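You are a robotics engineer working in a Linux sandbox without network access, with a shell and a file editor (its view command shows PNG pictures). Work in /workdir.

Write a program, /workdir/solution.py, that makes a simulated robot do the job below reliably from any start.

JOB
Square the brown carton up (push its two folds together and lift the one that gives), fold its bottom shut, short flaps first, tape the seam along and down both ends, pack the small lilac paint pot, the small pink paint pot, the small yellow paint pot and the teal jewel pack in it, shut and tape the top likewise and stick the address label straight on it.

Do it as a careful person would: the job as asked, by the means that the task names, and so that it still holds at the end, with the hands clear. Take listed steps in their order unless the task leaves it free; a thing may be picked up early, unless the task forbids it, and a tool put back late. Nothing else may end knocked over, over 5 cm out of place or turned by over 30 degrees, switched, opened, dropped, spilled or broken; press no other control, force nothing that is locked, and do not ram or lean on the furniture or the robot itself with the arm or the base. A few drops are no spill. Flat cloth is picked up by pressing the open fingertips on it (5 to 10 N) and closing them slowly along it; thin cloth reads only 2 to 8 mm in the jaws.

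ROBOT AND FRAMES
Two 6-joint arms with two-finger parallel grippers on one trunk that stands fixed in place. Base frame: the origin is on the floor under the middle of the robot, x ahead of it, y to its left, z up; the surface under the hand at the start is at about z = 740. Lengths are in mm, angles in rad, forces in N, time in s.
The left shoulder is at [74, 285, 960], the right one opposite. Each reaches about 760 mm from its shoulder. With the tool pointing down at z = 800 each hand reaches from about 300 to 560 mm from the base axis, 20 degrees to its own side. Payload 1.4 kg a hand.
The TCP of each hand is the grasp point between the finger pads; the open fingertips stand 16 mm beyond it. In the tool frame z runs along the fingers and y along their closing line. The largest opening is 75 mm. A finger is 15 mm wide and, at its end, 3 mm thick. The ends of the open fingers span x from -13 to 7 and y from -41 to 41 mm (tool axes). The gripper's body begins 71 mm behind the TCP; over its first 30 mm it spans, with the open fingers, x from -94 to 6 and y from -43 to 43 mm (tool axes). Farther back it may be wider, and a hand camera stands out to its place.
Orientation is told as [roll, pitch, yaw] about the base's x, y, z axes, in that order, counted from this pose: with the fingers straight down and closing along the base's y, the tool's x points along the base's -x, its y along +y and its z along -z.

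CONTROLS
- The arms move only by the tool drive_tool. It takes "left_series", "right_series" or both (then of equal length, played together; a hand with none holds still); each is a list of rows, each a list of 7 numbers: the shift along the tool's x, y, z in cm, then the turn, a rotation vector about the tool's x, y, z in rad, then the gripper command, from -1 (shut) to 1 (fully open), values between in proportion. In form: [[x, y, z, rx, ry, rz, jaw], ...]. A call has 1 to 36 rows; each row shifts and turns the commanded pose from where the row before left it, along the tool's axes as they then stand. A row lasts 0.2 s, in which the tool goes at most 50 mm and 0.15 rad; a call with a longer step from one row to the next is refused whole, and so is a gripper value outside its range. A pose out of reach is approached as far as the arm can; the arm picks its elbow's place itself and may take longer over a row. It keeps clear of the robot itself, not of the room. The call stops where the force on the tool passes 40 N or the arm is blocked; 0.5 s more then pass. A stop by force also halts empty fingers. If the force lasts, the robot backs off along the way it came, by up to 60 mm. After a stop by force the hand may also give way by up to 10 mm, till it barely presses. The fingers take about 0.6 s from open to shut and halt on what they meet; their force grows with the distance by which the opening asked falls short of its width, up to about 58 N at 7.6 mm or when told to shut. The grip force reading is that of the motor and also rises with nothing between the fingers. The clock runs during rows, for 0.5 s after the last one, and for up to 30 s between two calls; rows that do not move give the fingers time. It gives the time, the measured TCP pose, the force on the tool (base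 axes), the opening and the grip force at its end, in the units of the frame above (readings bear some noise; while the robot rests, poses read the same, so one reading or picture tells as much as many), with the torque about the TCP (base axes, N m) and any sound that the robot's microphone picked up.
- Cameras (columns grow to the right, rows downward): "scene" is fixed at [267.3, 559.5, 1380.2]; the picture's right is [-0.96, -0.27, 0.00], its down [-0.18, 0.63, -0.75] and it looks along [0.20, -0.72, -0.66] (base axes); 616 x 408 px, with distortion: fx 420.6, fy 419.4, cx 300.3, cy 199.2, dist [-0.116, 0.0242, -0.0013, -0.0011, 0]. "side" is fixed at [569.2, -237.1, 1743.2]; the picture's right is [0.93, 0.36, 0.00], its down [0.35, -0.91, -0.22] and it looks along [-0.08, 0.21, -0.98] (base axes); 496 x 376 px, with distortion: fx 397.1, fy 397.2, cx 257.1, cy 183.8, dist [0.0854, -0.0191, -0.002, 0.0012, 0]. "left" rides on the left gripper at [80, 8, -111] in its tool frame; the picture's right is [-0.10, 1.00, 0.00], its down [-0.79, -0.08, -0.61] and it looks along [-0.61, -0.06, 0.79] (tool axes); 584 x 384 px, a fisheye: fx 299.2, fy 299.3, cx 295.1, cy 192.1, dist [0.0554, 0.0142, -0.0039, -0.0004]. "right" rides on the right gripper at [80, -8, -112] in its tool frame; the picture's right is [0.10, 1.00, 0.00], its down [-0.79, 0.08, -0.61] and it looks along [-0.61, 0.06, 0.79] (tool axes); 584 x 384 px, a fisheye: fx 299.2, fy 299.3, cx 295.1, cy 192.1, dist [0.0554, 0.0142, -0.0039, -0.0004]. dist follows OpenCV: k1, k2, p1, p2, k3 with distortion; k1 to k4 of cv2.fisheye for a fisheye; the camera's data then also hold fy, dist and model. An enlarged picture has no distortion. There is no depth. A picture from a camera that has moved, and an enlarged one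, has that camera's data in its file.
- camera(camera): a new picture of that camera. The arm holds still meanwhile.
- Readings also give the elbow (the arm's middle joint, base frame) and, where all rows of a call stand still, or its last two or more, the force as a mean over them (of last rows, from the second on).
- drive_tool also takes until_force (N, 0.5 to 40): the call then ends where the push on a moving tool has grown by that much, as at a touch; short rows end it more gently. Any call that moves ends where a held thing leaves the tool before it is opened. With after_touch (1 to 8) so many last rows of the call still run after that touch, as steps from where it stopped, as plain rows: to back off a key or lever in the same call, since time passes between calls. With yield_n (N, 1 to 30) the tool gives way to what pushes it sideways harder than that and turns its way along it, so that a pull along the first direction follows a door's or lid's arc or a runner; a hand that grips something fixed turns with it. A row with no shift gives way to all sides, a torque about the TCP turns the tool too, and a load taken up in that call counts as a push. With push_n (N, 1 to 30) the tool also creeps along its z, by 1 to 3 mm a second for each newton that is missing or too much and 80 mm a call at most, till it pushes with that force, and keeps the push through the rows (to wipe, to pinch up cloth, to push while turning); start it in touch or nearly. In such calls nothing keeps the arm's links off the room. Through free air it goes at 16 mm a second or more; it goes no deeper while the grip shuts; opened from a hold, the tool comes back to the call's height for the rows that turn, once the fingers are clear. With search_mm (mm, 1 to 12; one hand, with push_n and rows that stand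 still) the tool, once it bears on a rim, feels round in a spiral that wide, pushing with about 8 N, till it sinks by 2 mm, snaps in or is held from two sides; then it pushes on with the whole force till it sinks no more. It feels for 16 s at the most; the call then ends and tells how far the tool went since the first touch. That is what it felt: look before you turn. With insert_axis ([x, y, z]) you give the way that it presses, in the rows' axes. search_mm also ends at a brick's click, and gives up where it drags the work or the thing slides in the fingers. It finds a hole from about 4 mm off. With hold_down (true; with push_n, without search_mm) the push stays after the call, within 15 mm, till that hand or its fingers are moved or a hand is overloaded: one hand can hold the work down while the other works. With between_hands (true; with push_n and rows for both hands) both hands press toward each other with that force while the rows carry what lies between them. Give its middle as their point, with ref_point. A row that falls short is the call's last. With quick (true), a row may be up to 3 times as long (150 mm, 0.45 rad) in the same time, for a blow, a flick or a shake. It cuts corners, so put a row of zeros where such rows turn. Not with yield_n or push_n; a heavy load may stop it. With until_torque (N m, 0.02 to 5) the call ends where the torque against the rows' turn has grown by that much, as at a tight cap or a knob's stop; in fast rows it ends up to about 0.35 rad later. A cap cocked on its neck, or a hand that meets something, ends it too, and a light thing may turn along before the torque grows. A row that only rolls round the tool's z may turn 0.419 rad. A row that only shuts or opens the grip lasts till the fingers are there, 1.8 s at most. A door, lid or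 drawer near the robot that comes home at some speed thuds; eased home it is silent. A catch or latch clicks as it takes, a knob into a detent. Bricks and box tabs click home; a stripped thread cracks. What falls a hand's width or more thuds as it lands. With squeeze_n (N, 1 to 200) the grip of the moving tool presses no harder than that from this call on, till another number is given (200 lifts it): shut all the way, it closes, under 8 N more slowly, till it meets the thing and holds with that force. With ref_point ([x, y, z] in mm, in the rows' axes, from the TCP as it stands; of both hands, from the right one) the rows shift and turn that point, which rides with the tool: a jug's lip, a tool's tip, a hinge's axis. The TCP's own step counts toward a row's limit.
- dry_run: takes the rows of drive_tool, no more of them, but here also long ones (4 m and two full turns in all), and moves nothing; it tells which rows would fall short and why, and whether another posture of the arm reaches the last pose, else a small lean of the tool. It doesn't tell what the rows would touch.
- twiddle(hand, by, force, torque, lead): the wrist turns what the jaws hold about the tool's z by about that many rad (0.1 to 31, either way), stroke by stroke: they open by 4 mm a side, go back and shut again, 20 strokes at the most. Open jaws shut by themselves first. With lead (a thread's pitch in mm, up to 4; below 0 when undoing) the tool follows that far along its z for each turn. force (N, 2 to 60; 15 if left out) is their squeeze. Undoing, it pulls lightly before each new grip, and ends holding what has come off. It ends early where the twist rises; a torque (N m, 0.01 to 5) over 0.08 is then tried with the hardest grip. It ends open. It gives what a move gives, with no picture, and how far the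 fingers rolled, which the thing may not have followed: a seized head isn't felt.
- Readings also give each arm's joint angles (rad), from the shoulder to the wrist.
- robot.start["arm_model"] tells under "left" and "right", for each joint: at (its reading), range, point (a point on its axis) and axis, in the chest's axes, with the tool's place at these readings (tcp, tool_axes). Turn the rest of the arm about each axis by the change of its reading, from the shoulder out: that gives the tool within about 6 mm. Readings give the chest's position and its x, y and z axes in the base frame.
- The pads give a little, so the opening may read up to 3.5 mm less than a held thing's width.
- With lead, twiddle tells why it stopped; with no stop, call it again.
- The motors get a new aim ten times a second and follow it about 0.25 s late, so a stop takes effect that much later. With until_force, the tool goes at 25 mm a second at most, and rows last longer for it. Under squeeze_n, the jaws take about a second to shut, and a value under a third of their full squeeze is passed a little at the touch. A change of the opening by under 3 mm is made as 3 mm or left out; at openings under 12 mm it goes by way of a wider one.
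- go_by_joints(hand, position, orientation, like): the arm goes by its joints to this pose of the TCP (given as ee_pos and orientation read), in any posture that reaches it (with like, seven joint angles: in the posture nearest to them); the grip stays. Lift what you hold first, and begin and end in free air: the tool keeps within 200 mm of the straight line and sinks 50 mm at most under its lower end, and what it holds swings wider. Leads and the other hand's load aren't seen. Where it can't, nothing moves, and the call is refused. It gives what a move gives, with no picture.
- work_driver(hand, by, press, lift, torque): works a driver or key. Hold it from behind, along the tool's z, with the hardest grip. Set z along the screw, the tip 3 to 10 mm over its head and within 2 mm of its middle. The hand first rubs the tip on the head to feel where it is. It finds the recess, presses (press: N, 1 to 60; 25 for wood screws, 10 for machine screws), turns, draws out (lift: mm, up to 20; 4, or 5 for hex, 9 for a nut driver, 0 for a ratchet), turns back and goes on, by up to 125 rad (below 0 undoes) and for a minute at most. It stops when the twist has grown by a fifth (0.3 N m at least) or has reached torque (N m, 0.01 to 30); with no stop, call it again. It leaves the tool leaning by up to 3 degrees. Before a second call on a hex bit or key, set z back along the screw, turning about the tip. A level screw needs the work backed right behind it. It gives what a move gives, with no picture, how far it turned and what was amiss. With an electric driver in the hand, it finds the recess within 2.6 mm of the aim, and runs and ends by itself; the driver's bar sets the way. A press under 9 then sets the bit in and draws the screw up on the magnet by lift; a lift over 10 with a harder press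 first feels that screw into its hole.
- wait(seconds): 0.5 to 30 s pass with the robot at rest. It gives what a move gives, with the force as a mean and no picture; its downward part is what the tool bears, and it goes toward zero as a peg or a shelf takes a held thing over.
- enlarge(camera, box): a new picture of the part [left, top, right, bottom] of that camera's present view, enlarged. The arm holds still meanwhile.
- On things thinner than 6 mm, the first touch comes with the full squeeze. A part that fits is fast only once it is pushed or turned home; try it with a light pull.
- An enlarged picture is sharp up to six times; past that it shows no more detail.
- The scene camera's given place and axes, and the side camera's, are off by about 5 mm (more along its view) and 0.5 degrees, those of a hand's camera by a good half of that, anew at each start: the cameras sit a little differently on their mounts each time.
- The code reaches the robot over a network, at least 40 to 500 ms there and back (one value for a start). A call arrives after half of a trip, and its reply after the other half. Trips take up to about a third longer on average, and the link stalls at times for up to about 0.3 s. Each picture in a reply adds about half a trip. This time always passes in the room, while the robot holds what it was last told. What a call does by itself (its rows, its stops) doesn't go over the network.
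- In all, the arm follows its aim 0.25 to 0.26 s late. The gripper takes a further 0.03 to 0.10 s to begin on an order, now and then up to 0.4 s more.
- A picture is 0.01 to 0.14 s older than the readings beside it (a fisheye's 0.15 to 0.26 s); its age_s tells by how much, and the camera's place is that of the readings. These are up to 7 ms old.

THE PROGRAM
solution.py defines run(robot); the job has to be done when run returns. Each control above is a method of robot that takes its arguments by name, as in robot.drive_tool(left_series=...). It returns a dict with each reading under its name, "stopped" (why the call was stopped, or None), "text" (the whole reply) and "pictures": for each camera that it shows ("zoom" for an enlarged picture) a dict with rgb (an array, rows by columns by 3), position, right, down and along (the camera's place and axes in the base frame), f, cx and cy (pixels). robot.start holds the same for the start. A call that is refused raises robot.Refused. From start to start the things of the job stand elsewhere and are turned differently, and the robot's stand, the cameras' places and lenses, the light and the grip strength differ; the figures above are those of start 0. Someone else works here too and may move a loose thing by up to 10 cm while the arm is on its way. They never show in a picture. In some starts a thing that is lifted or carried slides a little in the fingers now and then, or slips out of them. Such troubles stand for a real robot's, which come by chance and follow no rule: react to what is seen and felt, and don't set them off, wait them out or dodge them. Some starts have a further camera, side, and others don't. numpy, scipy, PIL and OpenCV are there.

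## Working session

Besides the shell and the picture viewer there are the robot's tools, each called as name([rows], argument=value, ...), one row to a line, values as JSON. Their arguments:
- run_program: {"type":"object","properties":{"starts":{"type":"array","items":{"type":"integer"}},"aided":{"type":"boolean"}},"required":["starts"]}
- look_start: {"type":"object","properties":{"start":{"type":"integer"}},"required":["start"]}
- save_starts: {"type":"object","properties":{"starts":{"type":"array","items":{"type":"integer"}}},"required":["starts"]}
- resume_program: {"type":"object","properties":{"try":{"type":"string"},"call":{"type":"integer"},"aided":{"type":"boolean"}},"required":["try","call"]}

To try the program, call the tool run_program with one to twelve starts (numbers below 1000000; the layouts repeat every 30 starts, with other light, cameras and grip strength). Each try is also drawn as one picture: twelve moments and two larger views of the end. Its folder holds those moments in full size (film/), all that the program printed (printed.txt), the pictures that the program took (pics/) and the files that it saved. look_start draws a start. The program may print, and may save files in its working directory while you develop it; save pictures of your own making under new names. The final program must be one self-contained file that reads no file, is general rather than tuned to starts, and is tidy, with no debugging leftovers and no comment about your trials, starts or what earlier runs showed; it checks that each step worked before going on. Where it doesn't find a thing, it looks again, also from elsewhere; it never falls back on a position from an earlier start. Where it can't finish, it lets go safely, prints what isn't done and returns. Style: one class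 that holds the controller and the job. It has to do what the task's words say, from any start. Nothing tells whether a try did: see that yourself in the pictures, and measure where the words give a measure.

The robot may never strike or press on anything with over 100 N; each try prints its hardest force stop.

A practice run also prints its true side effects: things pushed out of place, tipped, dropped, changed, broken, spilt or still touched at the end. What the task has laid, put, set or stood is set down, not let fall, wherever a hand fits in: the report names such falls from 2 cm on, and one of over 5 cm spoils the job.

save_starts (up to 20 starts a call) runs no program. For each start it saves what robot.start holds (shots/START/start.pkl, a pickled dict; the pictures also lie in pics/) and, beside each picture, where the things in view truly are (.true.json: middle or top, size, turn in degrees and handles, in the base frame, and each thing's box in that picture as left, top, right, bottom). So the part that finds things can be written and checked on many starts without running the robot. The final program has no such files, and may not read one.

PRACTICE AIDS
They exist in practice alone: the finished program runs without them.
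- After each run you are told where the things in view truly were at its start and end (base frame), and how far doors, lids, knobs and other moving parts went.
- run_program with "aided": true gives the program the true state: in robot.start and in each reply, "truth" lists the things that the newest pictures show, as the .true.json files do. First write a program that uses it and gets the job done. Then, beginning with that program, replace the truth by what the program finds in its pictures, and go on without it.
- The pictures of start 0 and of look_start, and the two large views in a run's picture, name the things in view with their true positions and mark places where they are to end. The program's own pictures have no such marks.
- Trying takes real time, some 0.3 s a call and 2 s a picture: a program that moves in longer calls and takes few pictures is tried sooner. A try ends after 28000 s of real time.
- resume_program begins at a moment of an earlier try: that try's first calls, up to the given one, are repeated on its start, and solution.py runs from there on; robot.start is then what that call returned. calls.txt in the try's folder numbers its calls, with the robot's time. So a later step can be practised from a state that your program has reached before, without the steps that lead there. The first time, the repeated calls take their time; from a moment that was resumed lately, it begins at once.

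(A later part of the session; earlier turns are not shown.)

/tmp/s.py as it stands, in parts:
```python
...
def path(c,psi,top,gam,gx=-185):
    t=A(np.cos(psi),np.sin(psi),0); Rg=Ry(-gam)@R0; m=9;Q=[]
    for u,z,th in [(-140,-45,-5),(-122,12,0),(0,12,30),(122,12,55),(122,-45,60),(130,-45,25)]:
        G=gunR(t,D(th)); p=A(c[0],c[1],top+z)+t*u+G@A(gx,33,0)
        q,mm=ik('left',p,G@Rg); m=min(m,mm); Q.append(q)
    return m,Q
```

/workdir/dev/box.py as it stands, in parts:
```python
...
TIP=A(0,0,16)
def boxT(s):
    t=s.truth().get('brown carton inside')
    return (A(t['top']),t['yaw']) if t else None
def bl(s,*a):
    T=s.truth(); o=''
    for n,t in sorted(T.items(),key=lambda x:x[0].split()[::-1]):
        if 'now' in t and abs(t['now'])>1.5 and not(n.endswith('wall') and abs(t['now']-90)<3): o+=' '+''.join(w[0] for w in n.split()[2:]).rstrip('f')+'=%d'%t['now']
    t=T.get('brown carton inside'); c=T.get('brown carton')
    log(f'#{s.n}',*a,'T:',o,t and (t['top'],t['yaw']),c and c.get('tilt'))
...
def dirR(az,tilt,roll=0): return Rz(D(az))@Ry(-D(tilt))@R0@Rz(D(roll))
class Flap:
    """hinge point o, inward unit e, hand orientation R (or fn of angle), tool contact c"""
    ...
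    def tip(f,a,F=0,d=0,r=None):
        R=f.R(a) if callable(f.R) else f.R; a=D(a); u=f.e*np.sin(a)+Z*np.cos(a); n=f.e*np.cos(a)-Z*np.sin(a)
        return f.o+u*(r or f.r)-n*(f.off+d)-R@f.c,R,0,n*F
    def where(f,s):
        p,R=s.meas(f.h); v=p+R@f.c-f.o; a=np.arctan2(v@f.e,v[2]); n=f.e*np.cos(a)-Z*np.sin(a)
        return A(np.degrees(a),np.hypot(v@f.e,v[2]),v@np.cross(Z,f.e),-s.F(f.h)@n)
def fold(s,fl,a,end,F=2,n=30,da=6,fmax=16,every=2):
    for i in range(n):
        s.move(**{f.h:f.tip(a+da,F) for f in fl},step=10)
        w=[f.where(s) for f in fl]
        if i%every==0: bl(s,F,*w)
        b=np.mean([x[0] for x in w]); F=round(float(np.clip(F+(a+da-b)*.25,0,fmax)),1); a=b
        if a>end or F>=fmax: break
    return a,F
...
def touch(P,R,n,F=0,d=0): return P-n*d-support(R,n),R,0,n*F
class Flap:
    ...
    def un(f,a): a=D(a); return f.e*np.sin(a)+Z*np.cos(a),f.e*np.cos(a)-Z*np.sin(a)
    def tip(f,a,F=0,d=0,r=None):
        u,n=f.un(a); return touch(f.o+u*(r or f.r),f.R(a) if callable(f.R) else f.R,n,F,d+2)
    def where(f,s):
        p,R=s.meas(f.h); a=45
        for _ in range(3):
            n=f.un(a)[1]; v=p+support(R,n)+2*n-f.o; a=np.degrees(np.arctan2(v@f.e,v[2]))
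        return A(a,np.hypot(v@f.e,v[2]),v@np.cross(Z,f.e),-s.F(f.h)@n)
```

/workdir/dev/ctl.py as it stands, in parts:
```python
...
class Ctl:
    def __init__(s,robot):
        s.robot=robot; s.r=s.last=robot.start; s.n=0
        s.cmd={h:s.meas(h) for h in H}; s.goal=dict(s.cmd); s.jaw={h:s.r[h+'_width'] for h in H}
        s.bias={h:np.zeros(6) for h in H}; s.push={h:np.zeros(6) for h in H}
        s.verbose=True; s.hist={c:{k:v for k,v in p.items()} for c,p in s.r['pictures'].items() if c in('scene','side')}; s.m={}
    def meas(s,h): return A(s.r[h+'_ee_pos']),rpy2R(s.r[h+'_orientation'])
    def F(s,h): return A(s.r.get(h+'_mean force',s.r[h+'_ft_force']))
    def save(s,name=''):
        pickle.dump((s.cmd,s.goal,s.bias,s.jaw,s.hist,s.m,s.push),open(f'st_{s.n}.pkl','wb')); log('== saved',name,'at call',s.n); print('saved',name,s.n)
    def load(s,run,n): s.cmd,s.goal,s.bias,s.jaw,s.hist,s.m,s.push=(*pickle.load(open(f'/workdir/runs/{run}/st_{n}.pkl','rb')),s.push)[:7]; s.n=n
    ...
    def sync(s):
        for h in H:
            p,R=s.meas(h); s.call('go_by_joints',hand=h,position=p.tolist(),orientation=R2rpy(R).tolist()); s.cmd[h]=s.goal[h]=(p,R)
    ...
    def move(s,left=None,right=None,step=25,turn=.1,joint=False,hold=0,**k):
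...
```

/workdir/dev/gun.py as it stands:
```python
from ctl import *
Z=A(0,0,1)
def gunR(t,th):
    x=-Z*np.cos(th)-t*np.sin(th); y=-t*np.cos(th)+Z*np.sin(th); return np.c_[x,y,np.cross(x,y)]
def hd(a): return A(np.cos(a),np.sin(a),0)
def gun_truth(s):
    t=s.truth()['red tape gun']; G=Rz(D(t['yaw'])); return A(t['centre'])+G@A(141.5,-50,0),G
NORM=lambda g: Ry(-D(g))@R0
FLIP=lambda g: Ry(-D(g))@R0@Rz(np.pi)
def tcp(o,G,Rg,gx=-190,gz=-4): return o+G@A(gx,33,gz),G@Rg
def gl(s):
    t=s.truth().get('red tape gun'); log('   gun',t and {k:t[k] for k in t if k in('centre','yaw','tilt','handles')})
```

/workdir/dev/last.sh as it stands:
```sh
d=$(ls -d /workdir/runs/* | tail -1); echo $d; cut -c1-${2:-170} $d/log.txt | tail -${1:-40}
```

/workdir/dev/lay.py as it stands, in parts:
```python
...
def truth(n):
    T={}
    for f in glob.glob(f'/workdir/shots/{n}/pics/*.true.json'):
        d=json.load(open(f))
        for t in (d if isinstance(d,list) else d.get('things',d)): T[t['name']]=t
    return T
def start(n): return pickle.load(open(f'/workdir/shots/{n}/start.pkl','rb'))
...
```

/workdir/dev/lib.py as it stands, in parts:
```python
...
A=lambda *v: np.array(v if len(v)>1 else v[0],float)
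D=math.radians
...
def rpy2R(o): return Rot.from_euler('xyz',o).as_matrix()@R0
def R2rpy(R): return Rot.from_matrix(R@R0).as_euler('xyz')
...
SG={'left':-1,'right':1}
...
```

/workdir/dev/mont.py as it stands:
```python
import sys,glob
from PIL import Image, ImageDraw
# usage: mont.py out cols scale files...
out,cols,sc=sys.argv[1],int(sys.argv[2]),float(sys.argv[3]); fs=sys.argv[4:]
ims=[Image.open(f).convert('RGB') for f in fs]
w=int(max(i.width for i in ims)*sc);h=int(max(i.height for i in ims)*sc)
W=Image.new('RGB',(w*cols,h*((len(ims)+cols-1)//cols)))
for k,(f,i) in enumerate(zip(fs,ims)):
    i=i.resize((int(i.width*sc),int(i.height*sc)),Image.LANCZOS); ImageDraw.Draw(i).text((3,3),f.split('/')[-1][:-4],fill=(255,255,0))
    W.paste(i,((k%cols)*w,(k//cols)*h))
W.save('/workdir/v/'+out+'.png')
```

```bash
cd /workdir; cat > solution.py <<'E'
import sys; sys.path.insert(0,'/workdir/dev')
from box import *
def run(robot):
    s=Ctl(robot); s.load('032_start24',106); s.verbose=False
    c0=A(430,35,0); c1=A(420,0,0); P0,P1=101,33
    def pinch(k,F,d=0,z=895):
        c=c0+(c1-c0)*k; t=hd(D(P0+(P1-P0)*k))
        return dict(left=touch(c+t*113.6+Z*z,dirR(-79-19*k,50),-t,F,d),right=touch(c-t*113.6+Z*z,dirR(92-55*k,50),t,F,d))
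    n=hd(D(11))
    s.move(left=(c0+n*105+hd(D(101))*170+Z*1030,dirR(-79,50)),right=(c0-n*105-hd(D(101))*170+Z*1030,dirR(60,50)),joint=True)
    s.move(**pinch(0,0,50,960),joint=True); s.move(**pinch(0,0,20)); s.move(**pinch(0,0,0),step=10); s.move(**pinch(0,4)); bl(s)
    W=[pinch(k,4) for k in np.linspace(.1,1,10)]
    s.move(**{h:[w[h] for w in W] for h in H},step=15); bl(s)
    s.move(**pinch(1,0)); s.move(**pinch(1,0,40)); s.move(**pinch(1,0,40,1040)); bl(s)
    c,yaw=boxT(s); psi=yaw%180; t=hd(D(psi)); n=hd(D(psi+90)); o=A(c[0],c[1],917)
    L=Flap('left',o+n*77,-n,dirR(psi-90,50)); R=Flap('right',o-n*77,n,dirR(97,50))
    up=lambda f: (f.tip(0,d=30)[0]+Z*55,f.R)
    s.move(left=up(L),right=up(R),joint=True); s.move(left=L.tip(0,d=30),right=R.tip(0,d=30)); s.move(left=L.tip(0),right=R.tip(0),step=10); bl(s); s.save()
    a,F=fold(s,[L,R],0,50,F=4,da=7); s.cam('scene')
    for i in range(10):
        for f,sg in ((L,1),(R,-1)): f.r=max(52,f.r-2)
        a,F=fold(s,[L,R],a,86,F,n=1,da=min(7,92-a))
        if a>86: break
    s.cam('scene'); s.save()
    s.move(left=[L.tip(a) for a in (70,50,30)]+[up(L)],right=[R.tip(a) for a in (70,50,30)]+[up(R)],step=15); bl(s); s.cam('scene'); s.save()
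E
```

```text
(no output)
```

resume_program(try="032_start24", call=106, aided=true)

```text
start 24: the program crashed; ended at 283 s after 8 calls; force stops 0; side effects: none; picture: runs/034_start24/film.png
truly, at the start (base frame, mm): brown carton middle [411.0, 33.0, 742.0], turned -72.0 degrees; small lilac paint pot middle [312.0, -321.0, 759.0], turned 157.0 degrees; brown carton inside top [368.0, 19.0, 818.0], turned -72.0 degrees; small pink paint pot middle [469.0, -315.0, 759.0], turned -79.0 degrees; small yellow paint pot middle [297.0, -185.0, 759.0], turned -104.0 degrees; teal jewel pack middle [377.0, -411.0, 753.0], turned 26.0 degrees; address label middle [601.0, -312.0, 815.0], turned -96.0 degrees; brown carton left bottom flap middle [319.0, 39.0, 748.0], turned to 0.0 degrees (shut 90.0, open 0.0); brown carton front bottom flap middle [326.0, 5.0, 742.0], turned to 0.0 degrees (shut 90.0, open 0.0); brown carton left wall middle [400.0, 66.0, 748.0], turned to 2.0 degrees (shut 90.0, open 0.0); brown carton back bottom flap middle [374.0, -138.0, 751.0], turned to 0.0 degrees (shut 90.0, open 0.0); brown carton right bottom flap middle [388.0, -170.0, 744.0], turned to -0.0 degrees (shut 90.0, open 0.0); brown carton back wall middle [458.0, -110.0, 751.0], turned to 178.0 degrees (shut 90.0, open 0.0); brown carton left top flap middle [480.0, 93.0, 748.0], turned to 0.0 degrees (shut 90.0, open 0.0); brown carton front top flap middle [495.0, 61.0, 742.0], turned to 0.0 degrees (shut 90.0, open 0.0); label feeder middle [627.0, -314.0, 777.0], turned -96.0 degrees
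truly, at the end (base frame, mm): brown carton middle [366.0, 76.0, 866.0], turned -141.0 degrees; small lilac paint pot middle [312.0, -321.0, 759.0], turned 157.0 degrees; brown carton inside top [414.0, 17.0, 911.0], turned -141.0 degrees; small pink paint pot middle [469.0, -315.0, 759.0], turned -79.0 degrees; small yellow paint pot middle [297.0, -185.0, 759.0], turned -104.0 degrees; teal jewel pack middle [377.0, -411.0, 753.0], turned 26.0 degrees; address label middle [601.0, -312.0, 815.0], turned -96.0 degrees; brown carton left wall middle [499.0, 85.0, 866.0], turned to 87.4 degrees (shut 90.0, open 0.0); brown carton right wall middle [325.0, -56.0, 866.0], turned to 87.4 degrees (shut 90.0, open 0.0); brown carton right bottom flap middle [355.0, -33.0, 913.0], turned to 90.5 degrees (shut 90.0, open 0.0); brown carton left bottom flap middle [468.0, 62.0, 911.0], turned to 92.8 degrees (shut 90.0, open 0.0); brown carton left top flap middle [499.0, 85.0, 782.0], turned to -0.0 degrees (shut 90.0, open 0.0); brown carton right top flap middle [325.0, -56.0, 782.0], turned to 0.0 degrees (shut 90.0, open 0.0); brown carton back wall middle [457.0, -47.0, 866.0], turned to 92.6 degrees (shut 90.0, open 0.0); brown carton back bottom flap middle [457.0, -47.0, 955.0], turned to -0.0 degrees (shut 90.0, open 0.0); brown carton front bottom flap middle [366.0, 76.0, 955.0], turned to 0.3 degrees (shut 90.0, open 0.0)
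truly, parts that move: brown carton left bottom flap turns from 90 (shut) to 0 (open) degrees: 0 at the start, 0 to 167.7 on the way, 92.8 at the end; brown carton front bottom flap turns from 90 (shut) to 0 (open) degrees: 0 at the start, 0 to 0.3 on the way, 0.3 at the end; brown carton left wall turns from 90 (shut) to 0 (open) degrees: 2 at the start, 2 to 88.9 on the way, 87.4 at the end; brown carton back bottom flap turns from 90 (shut) to 0 (open) degrees: 0 at the start, 0 to 0 on the way, -0 at the end; brown carton right bottom flap turns from 90 (shut) to 0 (open) degrees: -0 at the start, -0 to 163.8 on the way, 90.5 at the end; brown carton back wall turns from 90 (shut) to 0 (open) degrees: 178 at the start, 91.1 to 178 on the way, 92.6 at the end; brown carton left top flap turns from 90 (shut) to 0 (open) degrees: 0 at the start, 0 to 0 on the way, -0 at the end; brown carton front top flap turns from 90 (shut) to 0 (open) degrees: 0 at the start, -0.2 to 0 on the way, -0.2 at the end
Traceback (most recent call last):
  File "solution.py", line 14, in run
    s.move(**pinch(1,0)); s.move(**pinch(1,0,40)); s.move(**pinch(1,0,40,1040)); bl(s)
                                                   ~~~~~~^^^^^^^^^^^^^^^^^^^^^^
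  File "/workdir/dev/ctl.py", line 59, in move
    if m<-.05: raise RuntimeError('unreachable')
               ^^^^^^^^^^^^^^^^^^^^^^^^^^^^^^^^^
RuntimeError: unreachable
```

```bash
cd /workdir; dev/last.sh 40 200; python3 dev/mont.py a 3 0.8 $(ls runs/034*/pics/*scene.png | tail -3)
```

```text
/workdir/runs/034_start24
#111 T:  lb=92 rb=90 ([430.0, 39.0, 911.0], -79.0) 90
#112 T:  lb=92 rb=90 ([415.0, 17.0, 911.0], -141.0) 90
!! unreachable left [553.2  97.9 902.3] [0.2, 1.26, 0.24, 1.56, 0.7, -1.47] -0.03
!! unreachable left [ 553.2   97.9 1047.3] [0.2, 1.02, 0.24, 1.81, 0.7, -1.47] -0.61ls: cannot access 'runs/034*/pics/*scene.png': No such file or directory
Traceback (most recent call last):
  File "/workdir/dev/mont.py", line 6, in <module>
    w=int(max(i.width for i in ims)*sc);h=int(max(i.height for i in ims)*sc)
          ~~~^^^^^^^^^^^^^^^^^^^^^^
ValueError: max() iterable argument is empty
```

```bash
cd /workdir; cat > dev/mock.py <<'E'
"""python3 dev/mock.py : run solution.py on an ideal robot; truth from solution.MOCK"""
import sys,os,runpy; sys.path.insert(0,'/workdir/dev'); os.makedirs('/tmp/mock',exist_ok=True); os.chdir('/tmp/mock'); open('log.txt','w')
from lib import *
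import ctl,pickle
G=runpy.run_path('/workdir/solution.py')
class Mock:
    def __init__(m):
        m.start=pickle.load(open('/workdir/shots/24/start.pkl','rb')); m.t=0
        m.P={h:(A(m.start[h+'_ee_pos']),rpy2R(m.start[h+'_orientation'])) for h in SG}; m.start['truth']=G.get('MOCK',[])
    def r(m):
        r=dict(m.start,text='',stopped=None,t=m.t); r['pictures']=dict(r['pictures'],zoom=r['pictures']['scene'])
        for h in SG: r[h+'_ee_pos']=m.P[h][0].tolist(); r[h+'_orientation']=R2rpy(m.P[h][1]).tolist(); r[h+'_width']=21.8
        return r
    def drive_tool(m,**k):
        for h in SG:
            if h+'_series' in k: m.P[h]=m.c.pending[h]; n=len(k[h+'_series'])
        m.t+=.2*n+.8; return m.r()
    def __getattr__(m,n): return lambda **k: m.r()
M=Mock(); oc=ctl.Ctl.call; op=ctl.Ctl.play; ol=ctl.Ctl.load
def play(s,C,**k): M.c=s; s.pending={h:C[h][-1][3] for h in C}; return op(s,C,**k)
def load(s,*a): ol(s,*a); M.P=dict(s.goal); s.r=s.last=M.r()
ctl.Ctl.play=play; ctl.Ctl.load=load; ctl.Ctl.save=lambda s,n='':None
try: G['run'](M)
except Exception as e:
    import traceback; print([ (f.lineno) for f in traceback.extract_tb(e.__traceback__) if 'solution' in f.filename],repr(e))
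print(''.join(l for l in open('log.txt') if l.startswith('!!')),'sim time',round(M.t))
E
python3 - <<'E'
p='/workdir/solution.py'; t=open(p).read()
t=t.replace("s.move(**pinch(1,0)); s.move(**pinch(1,0,40)); s.move(**pinch(1,0,40,1040)); bl(s)","""s.move(**pinch(1,0)); s.move(**pinch(1,0,20)); bl(s); s.save()
    t=hd(D(P1)); n=hd(D(P1+90))
    s.move(left=[(c1+t*160+n*20+Z*905,dirR(-80,55)),(c1+t*160+n*125+Z*915,dirR(-60,55))],right=[(c1-t*160+Z*915,dirR(37,50)),(c1-t*160-n*125+Z*930,dirR(75,50))],joint=True)""")
t=t.replace("s.move(left=up(L),right=up(R),joint=True); s.move(left=L.tip(0,d=30),right=R.tip(0,d=30));","s.move(left=L.tip(0,d=45),right=R.tip(0,d=45));")
t=t.replace("def run(","MOCK=[dict(name='brown carton inside',top=[415,17,911],yaw=-141)]\ndef run(")
open(p,'w').write(t)
E
python3 dev/mock.py
```

```text
[28] RuntimeError('unreachable')
!! unreachable right [ 487.6  -82.1 1031.2] [0.27, 0.83, 0.55, 1.6, 0.71, -1.35] -0.06
 sim time 37
```

```bash
cd /workdir; sed -i 's/up=lambda f: (f.tip(0,d=30)\[0\]+Z\*55,f.R)/up=lambda f: (f.tip(0,d=20)[0]+Z*35,f.R if f is L else dirR(82,55))/' solution.py; python3 dev/mock.py
```

```text
 sim time 40
```

resume_program(try="032_start24", call=106, aided=true)

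```text
start 24: the program ran to its end; ended at 304 s after 25 calls; force stops 0; side effects: none; picture: runs/035_start24/film.png
truly, at the start (base frame, mm): brown carton middle [411.0, 33.0, 742.0], turned -72.0 degrees; small lilac paint pot middle [312.0, -321.0, 759.0], turned 157.0 degrees; brown carton inside top [368.0, 19.0, 818.0], turned -72.0 degrees; small pink paint pot middle [469.0, -315.0, 759.0], turned -79.0 degrees; small yellow paint pot middle [297.0, -185.0, 759.0], turned -104.0 degrees; teal jewel pack middle [377.0, -411.0, 753.0], turned 26.0 degrees; address label middle [601.0, -312.0, 815.0], turned -96.0 degrees; brown carton left bottom flap middle [319.0, 39.0, 748.0], turned to 0.0 degrees (shut 90.0, open 0.0); brown carton front bottom flap middle [326.0, 5.0, 742.0], turned to 0.0 degrees (shut 90.0, open 0.0); brown carton left wall middle [400.0, 66.0, 748.0], turned to 2.0 degrees (shut 90.0, open 0.0); brown carton back bottom flap middle [374.0, -138.0, 751.0], turned to 0.0 degrees (shut 90.0, open 0.0); brown carton right bottom flap middle [388.0, -170.0, 744.0], turned to -0.0 degrees (shut 90.0, open 0.0); brown carton back wall middle [458.0, -110.0, 751.0], turned to 178.0 degrees (shut 90.0, open 0.0); brown carton left top flap middle [480.0, 93.0, 748.0], turned to 0.0 degrees (shut 90.0, open 0.0); brown carton front top flap middle [495.0, 61.0, 742.0], turned to 0.0 degrees (shut 90.0, open 0.0); label feeder middle [627.0, -314.0, 777.0], turned -96.0 degrees
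truly, at the end (base frame, mm): brown carton middle [406.0, 39.0, 866.0], turned -143.0 degrees; small lilac paint pot middle [312.0, -321.0, 759.0], turned 157.0 degrees; brown carton inside top [452.0, -22.0, 911.0], turned -143.0 degrees; small pink paint pot middle [469.0, -315.0, 759.0], turned -79.0 degrees; small yellow paint pot middle [297.0, -185.0, 759.0], turned -104.0 degrees; teal jewel pack middle [377.0, -411.0, 753.0], turned 26.0 degrees; address label middle [601.0, -312.0, 815.0], turned -96.0 degrees; brown carton back bottom flap middle [479.0, -69.0, 947.0], turned to 38.0 degrees (shut 90.0, open 0.0); brown carton front bottom flap middle [407.0, 38.0, 955.0], turned to 1.4 degrees (shut 90.0, open 0.0); brown carton right bottom flap middle [392.0, -70.0, 913.0], turned to 90.5 degrees (shut 90.0, open 0.0); brown carton left bottom flap middle [508.0, 21.0, 911.0], turned to 92.8 degrees (shut 90.0, open 0.0); brown carton back wall middle [493.0, -88.0, 866.0], turned to 92.6 degrees (shut 90.0, open 0.0); brown carton right wall middle [361.0, -92.0, 866.0], turned to 87.4 degrees (shut 90.0, open 0.0); brown carton left wall middle [539.0, 43.0, 866.0], turned to 87.4 degrees (shut 90.0, open 0.0); brown carton back top flap middle [493.0, -87.0, 778.0], turned to 1.6 degrees (shut 90.0, open 0.0); brown carton front top flap middle [405.0, 39.0, 778.0], turned to -1.2 degrees (shut 90.0, open 0.0)
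truly, parts that move: brown carton left bottom flap turns from 90 (shut) to 0 (open) degrees: 0 at the start, 0 to 167.7 on the way, 92.8 at the end; brown carton front bottom flap turns from 90 (shut) to 0 (open) degrees: 0 at the start, 0 to 10.2 on the way, 1.4 at the end; brown carton left wall turns from 90 (shut) to 0 (open) degrees: 2 at the start, 2 to 88.9 on the way, 87.4 at the end; brown carton back bottom flap turns from 90 (shut) to 0 (open) degrees: 0 at the start, 0 to 51.5 on the way, 38 at the end; brown carton right bottom flap turns from 90 (shut) to 0 (open) degrees: -0 at the start, -0 to 163.8 on the way, 90.5 at the end; brown carton back wall turns from 90 (shut) to 0 (open) degrees: 178 at the start, 91.1 to 178 on the way, 92.6 at the end; brown carton left top flap turns from 90 (shut) to 0 (open) degrees: 0 at the start, 0 to 0 on the way, -0 at the end; brown carton front top flap turns from 90 (shut) to 0 (open) degrees: 0 at the start, -1.9 to 0 on the way, -1.2 at the end
saved  114
saved  117
saved  129
saved  131
```

```bash
cd /workdir; dev/last.sh 40 200; python3 dev/mont.py a 3 0.8 $(ls runs/035*/pics/*scene.png | tail -3)
```

```text
/workdir/runs/035_start24
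#111 T:  lb=92 rb=90 ([430.0, 39.0, 911.0], -79.0) 90
#112 T:  lb=92 rb=90 ([412.0, 21.0, 911.0], -141.0) 90
#114 T:  lb=92 rb=90 ([411.0, 21.0, 911.0], -141.0) 90
== saved  at call 114
#117 T:  lb=92 rb=90 ([411.0, 21.0, 911.0], -141.0) 90
== saved  at call 117
#118 4 [ 7.  58.4  0.9  7.6] [10.9 56.2  1.   7.4] T:  bb=6 fb=5 lb=92 rb=90 ([410.0, 22.0, 911.0], -141.0) 90
#120 4.4 [13.3 46.1  1.6  9. ] [15.1 52.1 -1.3  8.9] T:  bb=11 fb=9 lb=92 rb=90 ([412.0, 21.0, 911.0], -142.0) 90
#122 6.9 [15.2 39.7  1.4 11.4] [21.9 51.8 -0.3  9.7] T:  bb=17 fb=10 lb=92 rb=90 ([412.0, 21.0, 911.0], -142.0) 90
#124 8.5 [26.5 28.9 -0.8 10.7] [35.4 47.2  5.6  8.9] T:  bb=34 fb=8 lb=92 rb=90 bt=1 ([414.0, 16.0, 911.0], -143.0) 90
#126 7.9 [118.1   3.1  -3.1  -3.9] [50.6 40.8  6.5 10.8] T:  bb=51 fb=6 lb=92 rb=90 bt=3 ([416.0, 14.0, 911.0], -143.0) 90
#128 0.0 [94.4 52.   1.8  3. ] [86.9 57.4 -1.1  1. ] T:  bb=42 lb=92 rb=90 ft=-1 ([452.0, -22.0, 911.0], -143.0) 90
== saved  at call 129
#130 T:  bb=38 lb=92 rb=90 bt=1 ([452.0, -22.0, 911.0], -143.0) 90
== saved  at call 131
```

```bash
cd /workdir; cat >> dev/box.py <<'E'
def lack(s,h):
    """force at the tip that would bring the hand from where it is to its goal"""
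    q=ik(h,*s.meas(h))[0]; e=ik(h,*s.goal[h])[0]-q; J=jac(h,q); J=J[:3]+np.cross(J[3:].T,s.meas(h)[1]@TIP/1000).T
    w=1/(FRIC*KP)
    return np.linalg.lstsq(J.T*w[:,None],KP*e*w,rcond=None)[0]
def fold(s,fl,angs,F0,gain=.7,cap=18,every=1):
    X={f.h:np.zeros(2) for f in fl}; S={f.h:0 for f in fl}
    for i,a in enumerate(angs):
        W={}
        for f in fl:
            u,n=f.un(a); W[f.h]=(*f.tip(a)[:3],n*min(cap,F0(a)+X[f.h][0])+u*X[f.h][1]+np.cross(u,n)*S[f.h])
        s.move(**W,step=10); o=[]
        for f in fl:
            u,n=f.un(a); d=lack(s,f.h); X[f.h]=np.clip(X[f.h]+gain*A(d@n,d@u),-8,8); S[f.h]=np.clip(S[f.h]+gain*d@np.cross(u,n),-3,3); o+=[f.where(s),X[f.h]]
        if i%every==0: bl(s,a,*o)
E
cat > solution.py <<'E'
import sys; sys.path.insert(0,'/workdir/dev')
from box import *
MOCK=[dict(name='brown carton inside',top=[411,21,911],yaw=-141)]
def run(robot):
    s=Ctl(robot); s.load('035_start24',117); s.verbose=False
    c,psi=A(411,21),39; t=hd(D(psi)); n=hd(D(psi+90)); o=A(c[0],c[1],917)
    L=Flap('left',o+n*77,-n,dirR(psi-90,50),62); R=Flap('right',o-n*77,n,dirR(97,50),62)
    up=lambda f: (f.tip(0,d=20)[0]+Z*35,f.R if f is L else dirR(82,55))
    fold(s,[L,R],[4,9,15,22,30,38,46,54,62,70,78,85,90,92],lambda a: min(a/15,1)*8.5)
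    s.cam('scene'); s.save()
    s.move(left=[L.tip(a) for a in (70,50,30)]+[up(L)],right=[R.tip(a) for a in (70,50,30)]+[up(R)],step=15); bl(s); s.cam('scene'); s.save()
E
python3 dev/mock.py
```

```text
 sim time 17
```

resume_program(try="035_start24", call=117, aided=true)

```text
start 24: the program ran to its end; ended at 306 s after 17 calls; force stops 0; side effects: none; picture: runs/036_start24/film.png
truly, at the start (base frame, mm): brown carton middle [411.0, 33.0, 742.0], turned -72.0 degrees; small lilac paint pot middle [312.0, -321.0, 759.0], turned 157.0 degrees; brown carton inside top [368.0, 19.0, 818.0], turned -72.0 degrees; small pink paint pot middle [469.0, -315.0, 759.0], turned -79.0 degrees; small yellow paint pot middle [297.0, -185.0, 759.0], turned -104.0 degrees; teal jewel pack middle [377.0, -411.0, 753.0], turned 26.0 degrees; address label middle [601.0, -312.0, 815.0], turned -96.0 degrees; brown carton left bottom flap middle [319.0, 39.0, 748.0], turned to 0.0 degrees (shut 90.0, open 0.0); brown carton front bottom flap middle [326.0, 5.0, 742.0], turned to 0.0 degrees (shut 90.0, open 0.0); brown carton left wall middle [400.0, 66.0, 748.0], turned to 2.0 degrees (shut 90.0, open 0.0); brown carton back bottom flap middle [374.0, -138.0, 751.0], turned to 0.0 degrees (shut 90.0, open 0.0); brown carton right bottom flap middle [388.0, -170.0, 744.0], turned to -0.0 degrees (shut 90.0, open 0.0); brown carton back wall middle [458.0, -110.0, 751.0], turned to 178.0 degrees (shut 90.0, open 0.0); brown carton left top flap middle [480.0, 93.0, 748.0], turned to 0.0 degrees (shut 90.0, open 0.0); brown carton front top flap middle [495.0, 61.0, 742.0], turned to 0.0 degrees (shut 90.0, open 0.0); label feeder middle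 [627.0, -314.0, 777.0], turned -96.0 degrees
truly, at the end (base frame, mm): brown carton middle [413.0, 27.0, 866.0], turned -146.0 degrees; small lilac paint pot middle [312.0, -321.0, 759.0], turned 157.0 degrees; brown carton inside top [456.0, -36.0, 911.0], turned -146.0 degrees; small pink paint pot middle [469.0, -315.0, 759.0], turned -79.0 degrees; small yellow paint pot middle [297.0, -185.0, 759.0], turned -104.0 degrees; teal jewel pack middle [377.0, -411.0, 753.0], turned 26.0 degrees; address label middle [601.0, -312.0, 815.0], turned -96.0 degrees; brown carton back bottom flap middle [483.0, -88.0, 950.0], turned to 29.9 degrees (shut 90.0, open 0.0); brown carton front bottom flap middle [413.0, 27.0, 955.0], turned to 0.8 degrees (shut 90.0, open 0.0); brown carton right bottom flap middle [393.0, -81.0, 913.0], turned to 90.5 degrees (shut 90.0, open 0.0); brown carton left bottom flap middle [514.0, 4.0, 911.0], turned to 92.8 degrees (shut 90.0, open 0.0); brown carton back wall middle [494.0, -104.0, 866.0], turned to 92.6 degrees (shut 90.0, open 0.0); brown carton left wall middle [546.0, 24.0, 866.0], turned to 87.4 degrees (shut 90.0, open 0.0); brown carton right wall middle [361.0, -101.0, 866.0], turned to 87.4 degrees (shut 90.0, open 0.0); brown carton back top flap middle [493.0, -103.0, 778.0], turned to 1.9 degrees (shut 90.0, open 0.0); brown carton front top flap middle [413.0, 27.0, 778.0], turned to -0.5 degrees (shut 90.0, open 0.0)
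truly, parts that move: brown carton left bottom flap turns from 90 (shut) to 0 (open) degrees: 0 at the start, 0 to 167.7 on the way, 92.8 at the end; brown carton front bottom flap turns from 90 (shut) to 0 (open) degrees: 0 at the start, 0 to 14.9 on the way, 0.8 at the end; brown carton left wall turns from 90 (shut) to 0 (open) degrees: 2 at the start, 2 to 88.9 on the way, 87.4 at the end; brown carton back bottom flap turns from 90 (shut) to 0 (open) degrees: 0 at the start, 0 to 60.2 on the way, 29.9 at the end; brown carton right bottom flap turns from 90 (shut) to 0 (open) degrees: -0 at the start, -0 to 163.8 on the way, 90.5 at the end; brown carton back wall turns from 90 (shut) to 0 (open) degrees: 178 at the start, 91.1 to 178 on the way, 92.6 at the end; brown carton left top flap turns from 90 (shut) to 0 (open) degrees: 0 at the start, 0 to 0 on the way, -0 at the end; brown carton front top flap turns from 90 (shut) to 0 (open) degrees: 0 at the start, -0.5 to 0 on the way, -0.5 at the end
saved  132
saved  134
```

```bash
cd /workdir; dev/last.sh 40 200; python3 dev/mont.py a 2 0.9 $(ls runs/036*/pics/*scene.png | tail -2)
```

```text
/workdir/runs/036_start24
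#118 4 [ 3.  59.2  0.4  5.8] [-0.3  0.2] [ 6.2 58.6  0.7  5.7] [-0.4  0. ] T:  bb=2 fb=2 lb=92 rb=90 ([410.0, 23.0, 911.0], -141.0) 90
#119 9 [ 7.6 58.9 -0.8  7.9] [-0.5  0.5] [12.9 58.6 -0.   7.8] [-1.1  0.2] T:  bb=8 fb=6 lb=92 rb=90 ([410.0, 23.0, 911.0], -141.0) 90
#120 15 [14.5 59.4 -0.5  9.3] [-1.   0.7] [20.5 58.7  1.2  9.5] [-1.9  0. ] T:  bb=14 fb=14 lb=92 rb=90 ([410.0, 23.0, 911.0], -141.0) 90
#121 22 [18.7 51.  -0.3 10.9] [-1.2  1.3] [24.1 58.4 -0.9  9.5] [-1.9 -0.4] T:  bb=20 fb=14 lb=92 rb=90 bt=2 ([412.0, 20.0, 911.0], -141.0) 90
#122 30 [26.7 44.4 -1.7 10.5] [-1.5  2.2] [32.3 53.3  1.5  9.7] [-1.8 -0.4] T:  bb=34 fb=11 lb=92 rb=90 bt=2 ([417.0, 14.0, 911.0], -143.0) 90
#123 38 [38.  39.4 -1.4  9.9] [-2.2  3.6] [35.5 48.4  0.9 10.3] [-1.3  0.8] T:  bb=44 fb=11 lb=92 rb=90 bt=4 None 90
#124 46 [47.8 38.5 -1.9  8.3] [-2.   5.1] [47.8 43.5  1.3  9.2] [-1.7  2.7] T:  bb=60 fb=10 lb=92 rb=90 bt=3 None 90
#125 54 [53.7 85.3 -0.8  2.1] [-5.7  2.3] [74.7 77.1 13.8  2.6] [-7.9  1.8] T:  bb=29 lb=92 rb=90 ([456.0, -36.0, 911.0], -146.0) 90
#126 62 [58.3 80.3 -1.1  2.2] [-6.9  0.4] [69.3 73.4  4.   1.2] [-8.   0.6] T:  bb=29 lb=92 rb=90 ([456.0, -36.0, 911.0], -146.0) 90
#127 70 [76.7 57.9 -4.6  1. ] [-8. -1.] [74.8 68.7  3.1  1.2] [-8.  -0.2] T:  bb=29 lb=92 rb=90 ([456.0, -36.0, 911.0], -146.0) 90
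#128 78 [85.4 53.5 -3.6  1.7] [-8.  -0.9] [82.3 64.6  4.   1.5] [-8.  -0.6] T:  bb=29 lb=92 rb=90 ([456.0, -36.0, 911.0], -146.0) 90
#129 85 [96.3 51.  -4.1  1.5] [-8.  -0.1] [88.7 62.2  4.   1. ] [-8.  -0.7] T:  bb=29 lb=92 rb=90 ([456.0, -36.0, 911.0], -146.0) 90
#130 90 [96.4 56.  -1.4  2.6] [-8.   0.4] [91.6 60.5  0.5  1.4] [-8.  -0.6] T:  bb=29 lb=92 rb=90 ([456.0, -36.0, 911.0], -146.0) 90
#131 92 [96.4 58.4  0.   2.3] [-8.   0.1] [93.9 60.7 -0.6  1.5] [-8.  -0.7] T:  bb=29 lb=92 rb=90 ([456.0, -36.0, 911.0], -146.0) 90
== saved  at call 132
#133 T:  bb=29 lb=92 rb=90 bt=1 ([456.0, -36.0, 911.0], -146.0) 90
== saved  at call 134
```

```bash
cd /workdir; cat >> dev/box.py <<'E'
def trial(opts):
    f='/workdir/dev/counter'; n=int(open(f).read()) if os.path.exists(f) else 0
    if 'mock' not in os.getcwd(): open(f,'w').write(str(n+1))
    log('trial',opts[n%len(opts)]); return opts[n%len(opts)]
E
sed -i 's/def fold(s,fl,angs,F0,gain=.7,cap=18,every=1):/def fold(s,fl,angs,F0,gain=.7,cap=18,every=1,rad=0):/; s/+u\*X\[f.h\]\[1\]+/+u*(X[f.h][1]-rad*min(a\/15,1))+/' dev/box.py; rm -f dev/counter
cat > solution.py <<'E'
import sys; sys.path.insert(0,'/workdir/dev')
from box import *
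def run(robot):
    s=Ctl(robot); s.load('035_start24',117); s.verbose=False
    dl,dr,rad=trial([(0,0,0),(-7,5,0)])
    c,psi=A(411,21),39; t=hd(D(psi)); n=hd(D(psi+90)); o=A(c[0],c[1],917); tl=lambda a: np.clip(100-a,50,88)
    L=Flap('left',o+n*77+Z*dl,-n,lambda a: dirR(psi-90,tl(a)),62); R=Flap('right',o-n*77+Z*dr,n,lambda a: dirR(97,tl(a)),62)
    s.move(left=L.tip(0,d=20),right=R.tip(0,d=20),joint=True); s.move(left=L.tip(0),right=R.tip(0),step=10)
    up=lambda f: (f.tip(0,d=20)[0]+Z*35,f.R(50) if f is L else dirR(82,55))
    fold(s,[L,R],[5,10,16,23,30,38,46,54,62,70,78,85,91],lambda a: min(a/15,1)*7.5,rad=rad)
    s.cam('scene'); s.save()
    s.move(left=[L.tip(a) for a in (70,50,30)]+[up(L)],right=[R.tip(a) for a in (70,50,30)]+[up(R)],step=15); bl(s); s.cam('scene'); s.save()
E
python3 dev/mock.py
```

```text
 sim time 21
```

resume_program(try="035_start24", call=117, aided=true)

```text
start 24: the program ran to its end; ended at 310 s after 18 calls; force stops 0; side effects: none; picture: runs/037_start24/film.png
truly, at the start (base frame, mm): brown carton middle [411.0, 33.0, 742.0], turned -72.0 degrees; small lilac paint pot middle [312.0, -321.0, 759.0], turned 157.0 degrees; brown carton inside top [368.0, 19.0, 818.0], turned -72.0 degrees; small pink paint pot middle [469.0, -315.0, 759.0], turned -79.0 degrees; small yellow paint pot middle [297.0, -185.0, 759.0], turned -104.0 degrees; teal jewel pack middle [377.0, -411.0, 753.0], turned 26.0 degrees; address label middle [601.0, -312.0, 815.0], turned -96.0 degrees; brown carton left bottom flap middle [319.0, 39.0, 748.0], turned to 0.0 degrees (shut 90.0, open 0.0); brown carton front bottom flap middle [326.0, 5.0, 742.0], turned to 0.0 degrees (shut 90.0, open 0.0); brown carton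 left wall middle [400.0, 66.0, 748.0], turned to 2.0 degrees (shut 90.0, open 0.0); brown carton back bottom flap middle [374.0, -138.0, 751.0], turned to 0.0 degrees (shut 90.0, open 0.0); brown carton right bottom flap middle [388.0, -170.0, 744.0], turned to -0.0 degrees (shut 90.0, open 0.0); brown carton back wall middle [458.0, -110.0, 751.0], turned to 178.0 degrees (shut 90.0, open 0.0); brown carton left top flap middle [480.0, 93.0, 748.0], turned to 0.0 degrees (shut 90.0, open 0.0); brown carton front top flap middle [495.0, 61.0, 742.0], turned to 0.0 degrees (shut 90.0, open 0.0); label feeder middle [627.0, -314.0, 777.0], turned -96.0 degrees
truly, at the end (base frame, mm): brown carton middle [410.0, 32.0, 866.0], turned -145.0 degrees; small lilac paint pot middle [312.0, -321.0, 759.0], turned 157.0 degrees; brown carton inside top [454.0, -30.0, 911.0], turned -145.0 degrees; small yellow paint pot middle [297.0, -185.0, 759.0], turned -104.0 degrees; teal jewel pack middle [377.0, -411.0, 753.0], turned 26.0 degrees; address label middle [601.0, -312.0, 815.0], turned -96.0 degrees; brown carton back bottom flap middle [486.0, -86.0, 953.0], turned to 19.8 degrees (shut 90.0, open 0.0); brown carton front bottom flap middle [412.0, 28.0, 955.0], turned to 7.3 degrees (shut 90.0, open 0.0); brown carton right bottom flap middle [392.0, -76.0, 913.0], turned to 90.4 degrees (shut 90.0, open 0.0); brown carton left bottom flap middle [511.0, 12.0, 911.0], turned to 92.7 degrees (shut 90.0, open 0.0); brown carton back wall middle [493.0, -97.0, 866.0], turned to 92.6 degrees (shut 90.0, open 0.0); brown carton right wall middle [360.0, -97.0, 866.0], turned to 87.4 degrees (shut 90.0, open 0.0); brown carton left wall middle [543.0, 33.0, 866.0], turned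 to 87.4 degrees (shut 90.0, open 0.0); brown carton back top flap middle [493.0, -96.0, 778.0], turned to 1.3 degrees (shut 90.0, open 0.0); brown carton front top flap middle [409.0, 33.0, 778.0], turned to -1.2 degrees (shut 90.0, open 0.0); brown carton right top flap middle [360.0, -97.0, 782.0], turned to 0.0 degrees (shut 90.0, open 0.0)
truly, parts that move: brown carton left bottom flap turns from 90 (shut) to 0 (open) degrees: 0 at the start, 0 to 92.8 on the way, 92.7 at the end; brown carton front bottom flap turns from 90 (shut) to 0 (open) degrees: 0 at the start, 0 to 22.4 on the way, 7.3 at the end; brown carton left wall turns from 90 (shut) to 0 (open) degrees: 2 at the start, 2 to 87.4 on the way, 87.4 at the end; brown carton back bottom flap turns from 90 (shut) to 0 (open) degrees: 0 at the start, 0 to 36 on the way, 19.8 at the end; brown carton right bottom flap turns from 90 (shut) to 0 (open) degrees: -0 at the start, -0 to 90.5 on the way, 90.4 at the end; brown carton back wall turns from 90 (shut) to 0 (open) degrees: 178 at the start, 92.6 to 178 on the way, 92.6 at the end; brown carton left top flap turns from 90 (shut) to 0 (open) degrees: 0 at the start, 0 to 0 on the way, 0 at the end; brown carton front top flap turns from 90 (shut) to 0 (open) degrees: 0 at the start, -1.2 to 0.3 on the way, -1.2 at the end
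saved  133
saved  135
```

```bash
cd /workdir; dev/last.sh 40 200; python3 dev/mont.py a 2 0.9 $(ls runs/037*/pics/*scene.png | tail -2)
```

```text
/workdir/runs/037_start24
trial (0, 0, 0)
#120 5 [ 2.4 58.7  0.2  4.9] [ 3.6 -0.3] [ 5.7 55.8  0.3  4.7] [-0.1  0.5] T:  bb=3 fb=3 lb=92 rb=90 ([413.0, 19.0, 911.0], -142.0) 90
#121 10 [ 9.1 55.5  0.6  9.2] [ 5.  -0.2] [10.8 54.8  0.9  6.9] [0.1 0.4] T:  bb=9 fb=8 lb=92 rb=90 ([414.0, 18.0, 911.0], -143.0) 90
#122 16 [15.1 56.4  1.   7.1] [ 6.4 -0. ] [15.2 57.8 -2.6  4.6] [ 0.5 -0.1] T:  bb=15 fb=12 lb=92 rb=90 ([419.0, 17.0, 913.0], -140.0) 88
#123 23 [23.6 57.6  0.9  6.6] [ 6.6 -0.2] [20.3 53.3 -0.6  3.6] [1.1 0.5] T:  bb=23 fb=15 lb=92 rb=90 ([421.0, 14.0, 912.0], -141.0) 89
#124 30 [35.6 41.7 -4.2 10.3] [3.6 0.2] [32.4 53.8  1.3  3.1] [1.  1.1] T:  bb=36 fb=22 lb=92 rb=90 ([421.0, 12.0, 911.0], -141.0) 90
#125 38 [49.2 46.  -4.7  1.5] [-3.7  0.3] [62.3 79.4 14.4 -1. ] [-5.5 -0.1] T:  bb=21 fb=7 lb=92 rb=90 ([435.0, -6.0, 911.0], -143.0) 90
#126 46 [50.4 59.1 -0.7  1.1] [-6.5 -0.5] [52.3 65.8  3.7 -3.1] [-5.9 -1.1] T:  bb=21 fb=7 lb=92 rb=90 ([441.0, -13.0, 911.0], -144.0) 90
#127 54 [57.4 53.6 -0.6  0.6] [-7.1 -0.5] [55.4 61.5  1.4 -2.3] [-6.  -1.1] T:  bb=21 fb=7 lb=92 rb=90 ([443.0, -15.0, 911.0], -144.0) 90
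#128 62 [65.5 51.  -1.2  0.9] [-6.6  0.4] [64.8 56.1  3.6  2.4] [-6.2 -0.5] T:  bb=21 fb=7 lb=92 rb=90 ([443.0, -16.0, 911.0], -144.0) 90
#129 70 [73.8 55.2 -0.   2.9] [-6.7  0.6] [72.4 56.9  0.1  1.6] [-6.6  0. ] T:  bb=21 fb=7 lb=92 rb=90 ([448.0, -22.0, 911.0], -144.0) 90
#130 78 [81.8 57.2 -0.6  2.2] [-7.1  0.9] [79.8 58.2 -1.3  1.7] [-7.2  0.4] T:  bb=21 fb=7 lb=92 rb=90 ([451.0, -26.0, 911.0], -144.0) 90
#131 85 [87.9 59.  -0.2  2.8] [-7.2  0.9] [87.7 58.8 -2.6  0.1] [-7.8  0.5] T:  bb=21 fb=7 lb=92 rb=90 ([453.0, -29.0, 911.0], -145.0) 90
#132 91 [92.7 60.1  0.1  2.6] [-7.1  1.1] [93.  60.8 -1.7  0.3] [-8.   0.4] T:  bb=21 fb=7 lb=92 rb=90 ([454.0, -30.0, 911.0], -145.0) 90
== saved  at call 133
#134 T:  bb=19 fb=7 lb=92 rb=90 ([454.0, -30.0, 911.0], -145.0) 90
== saved  at call 135
```

```bash
cd /workdir
cat > solution.py <<'E'
import sys; sys.path.insert(0,'/workdir/dev')
from box import *
def run(robot):
    s=Ctl(robot); s.sync(); s.verbose=False; rng=np.random.default_rng(1); out=[]
    park={'left':(A(200,400,1030),R0),'right':(A(200,-380,1030),R0)}
    s.move(**park,joint=True,step=45,turn=.14)
    fixed={c:s.cam(c) for c in s.hist}; T=s.truth()
    for h in H:
        sg=-SG[h]; P=[]
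        while len(P)<30:
            p=A(rng.uniform(250,520),sg*rng.uniform(-120,300),rng.uniform(880,1050)); R=dirR(sg*rng.uniform(-100,40),rng.uniform(0,75),rng.uniform(-110,110))
            q,m=ik(h,p,R); v=R.T@(A(720,30,830)-p)-A(80,0,-111); al=A(-.61,0,.79); dn=A(-.79,0,-.61)
            if m>.1 and abs(np.arctan2(v[1],v@al))<.6 and -.45<np.arctan2(v@dn,v@al)<.15 and min((p+R@A(100,0,-123))[2],(p+R@A(-95,0,-60))[2])>850: P.append((q,p,R))
        q=ik(h,*s.goal[h])[0]
        while P:
            q,p,R=P.pop(int(np.argmin([np.abs(x[0]-q).max() for x in P])))
            s.move(**{h:(p,R,75)},joint=True,step=45,turn=.14,hold=1); c=s.cam(h)
            out.append(dict(h=h,cam=c,pose=s.meas(h),q=q6(s.r,h),bias=s.bias[h])); T.update(s.truth())
        s.move(**{h:park[h]},joint=True,step=45,turn=.14)
    pickle.dump((out,fixed,T,robot.start['arm_model']),open('cal.pkl','wb'))
E
python3 dev/mock.py
```

```text
!! unreachable left [ 200.  400. 1030.] [-0.5, -0.22, 1.82, 1.54, 1.57, -0.5] -0.0
!! unreachable right [ 200. -380. 1030.] [-0.41, -0.25, 1.84, 1.55, 1.57, -0.41] -0.01
!! unreachable left [ 200.  400. 1030.] [-0.5, -0.22, 1.82, 1.54, 1.57, -0.5] -0.0
!! unreachable right [ 200. -380. 1030.] [-0.41, -0.25, 1.84, 1.55, 1.57, -0.41] -0.01
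 sim time 142
```

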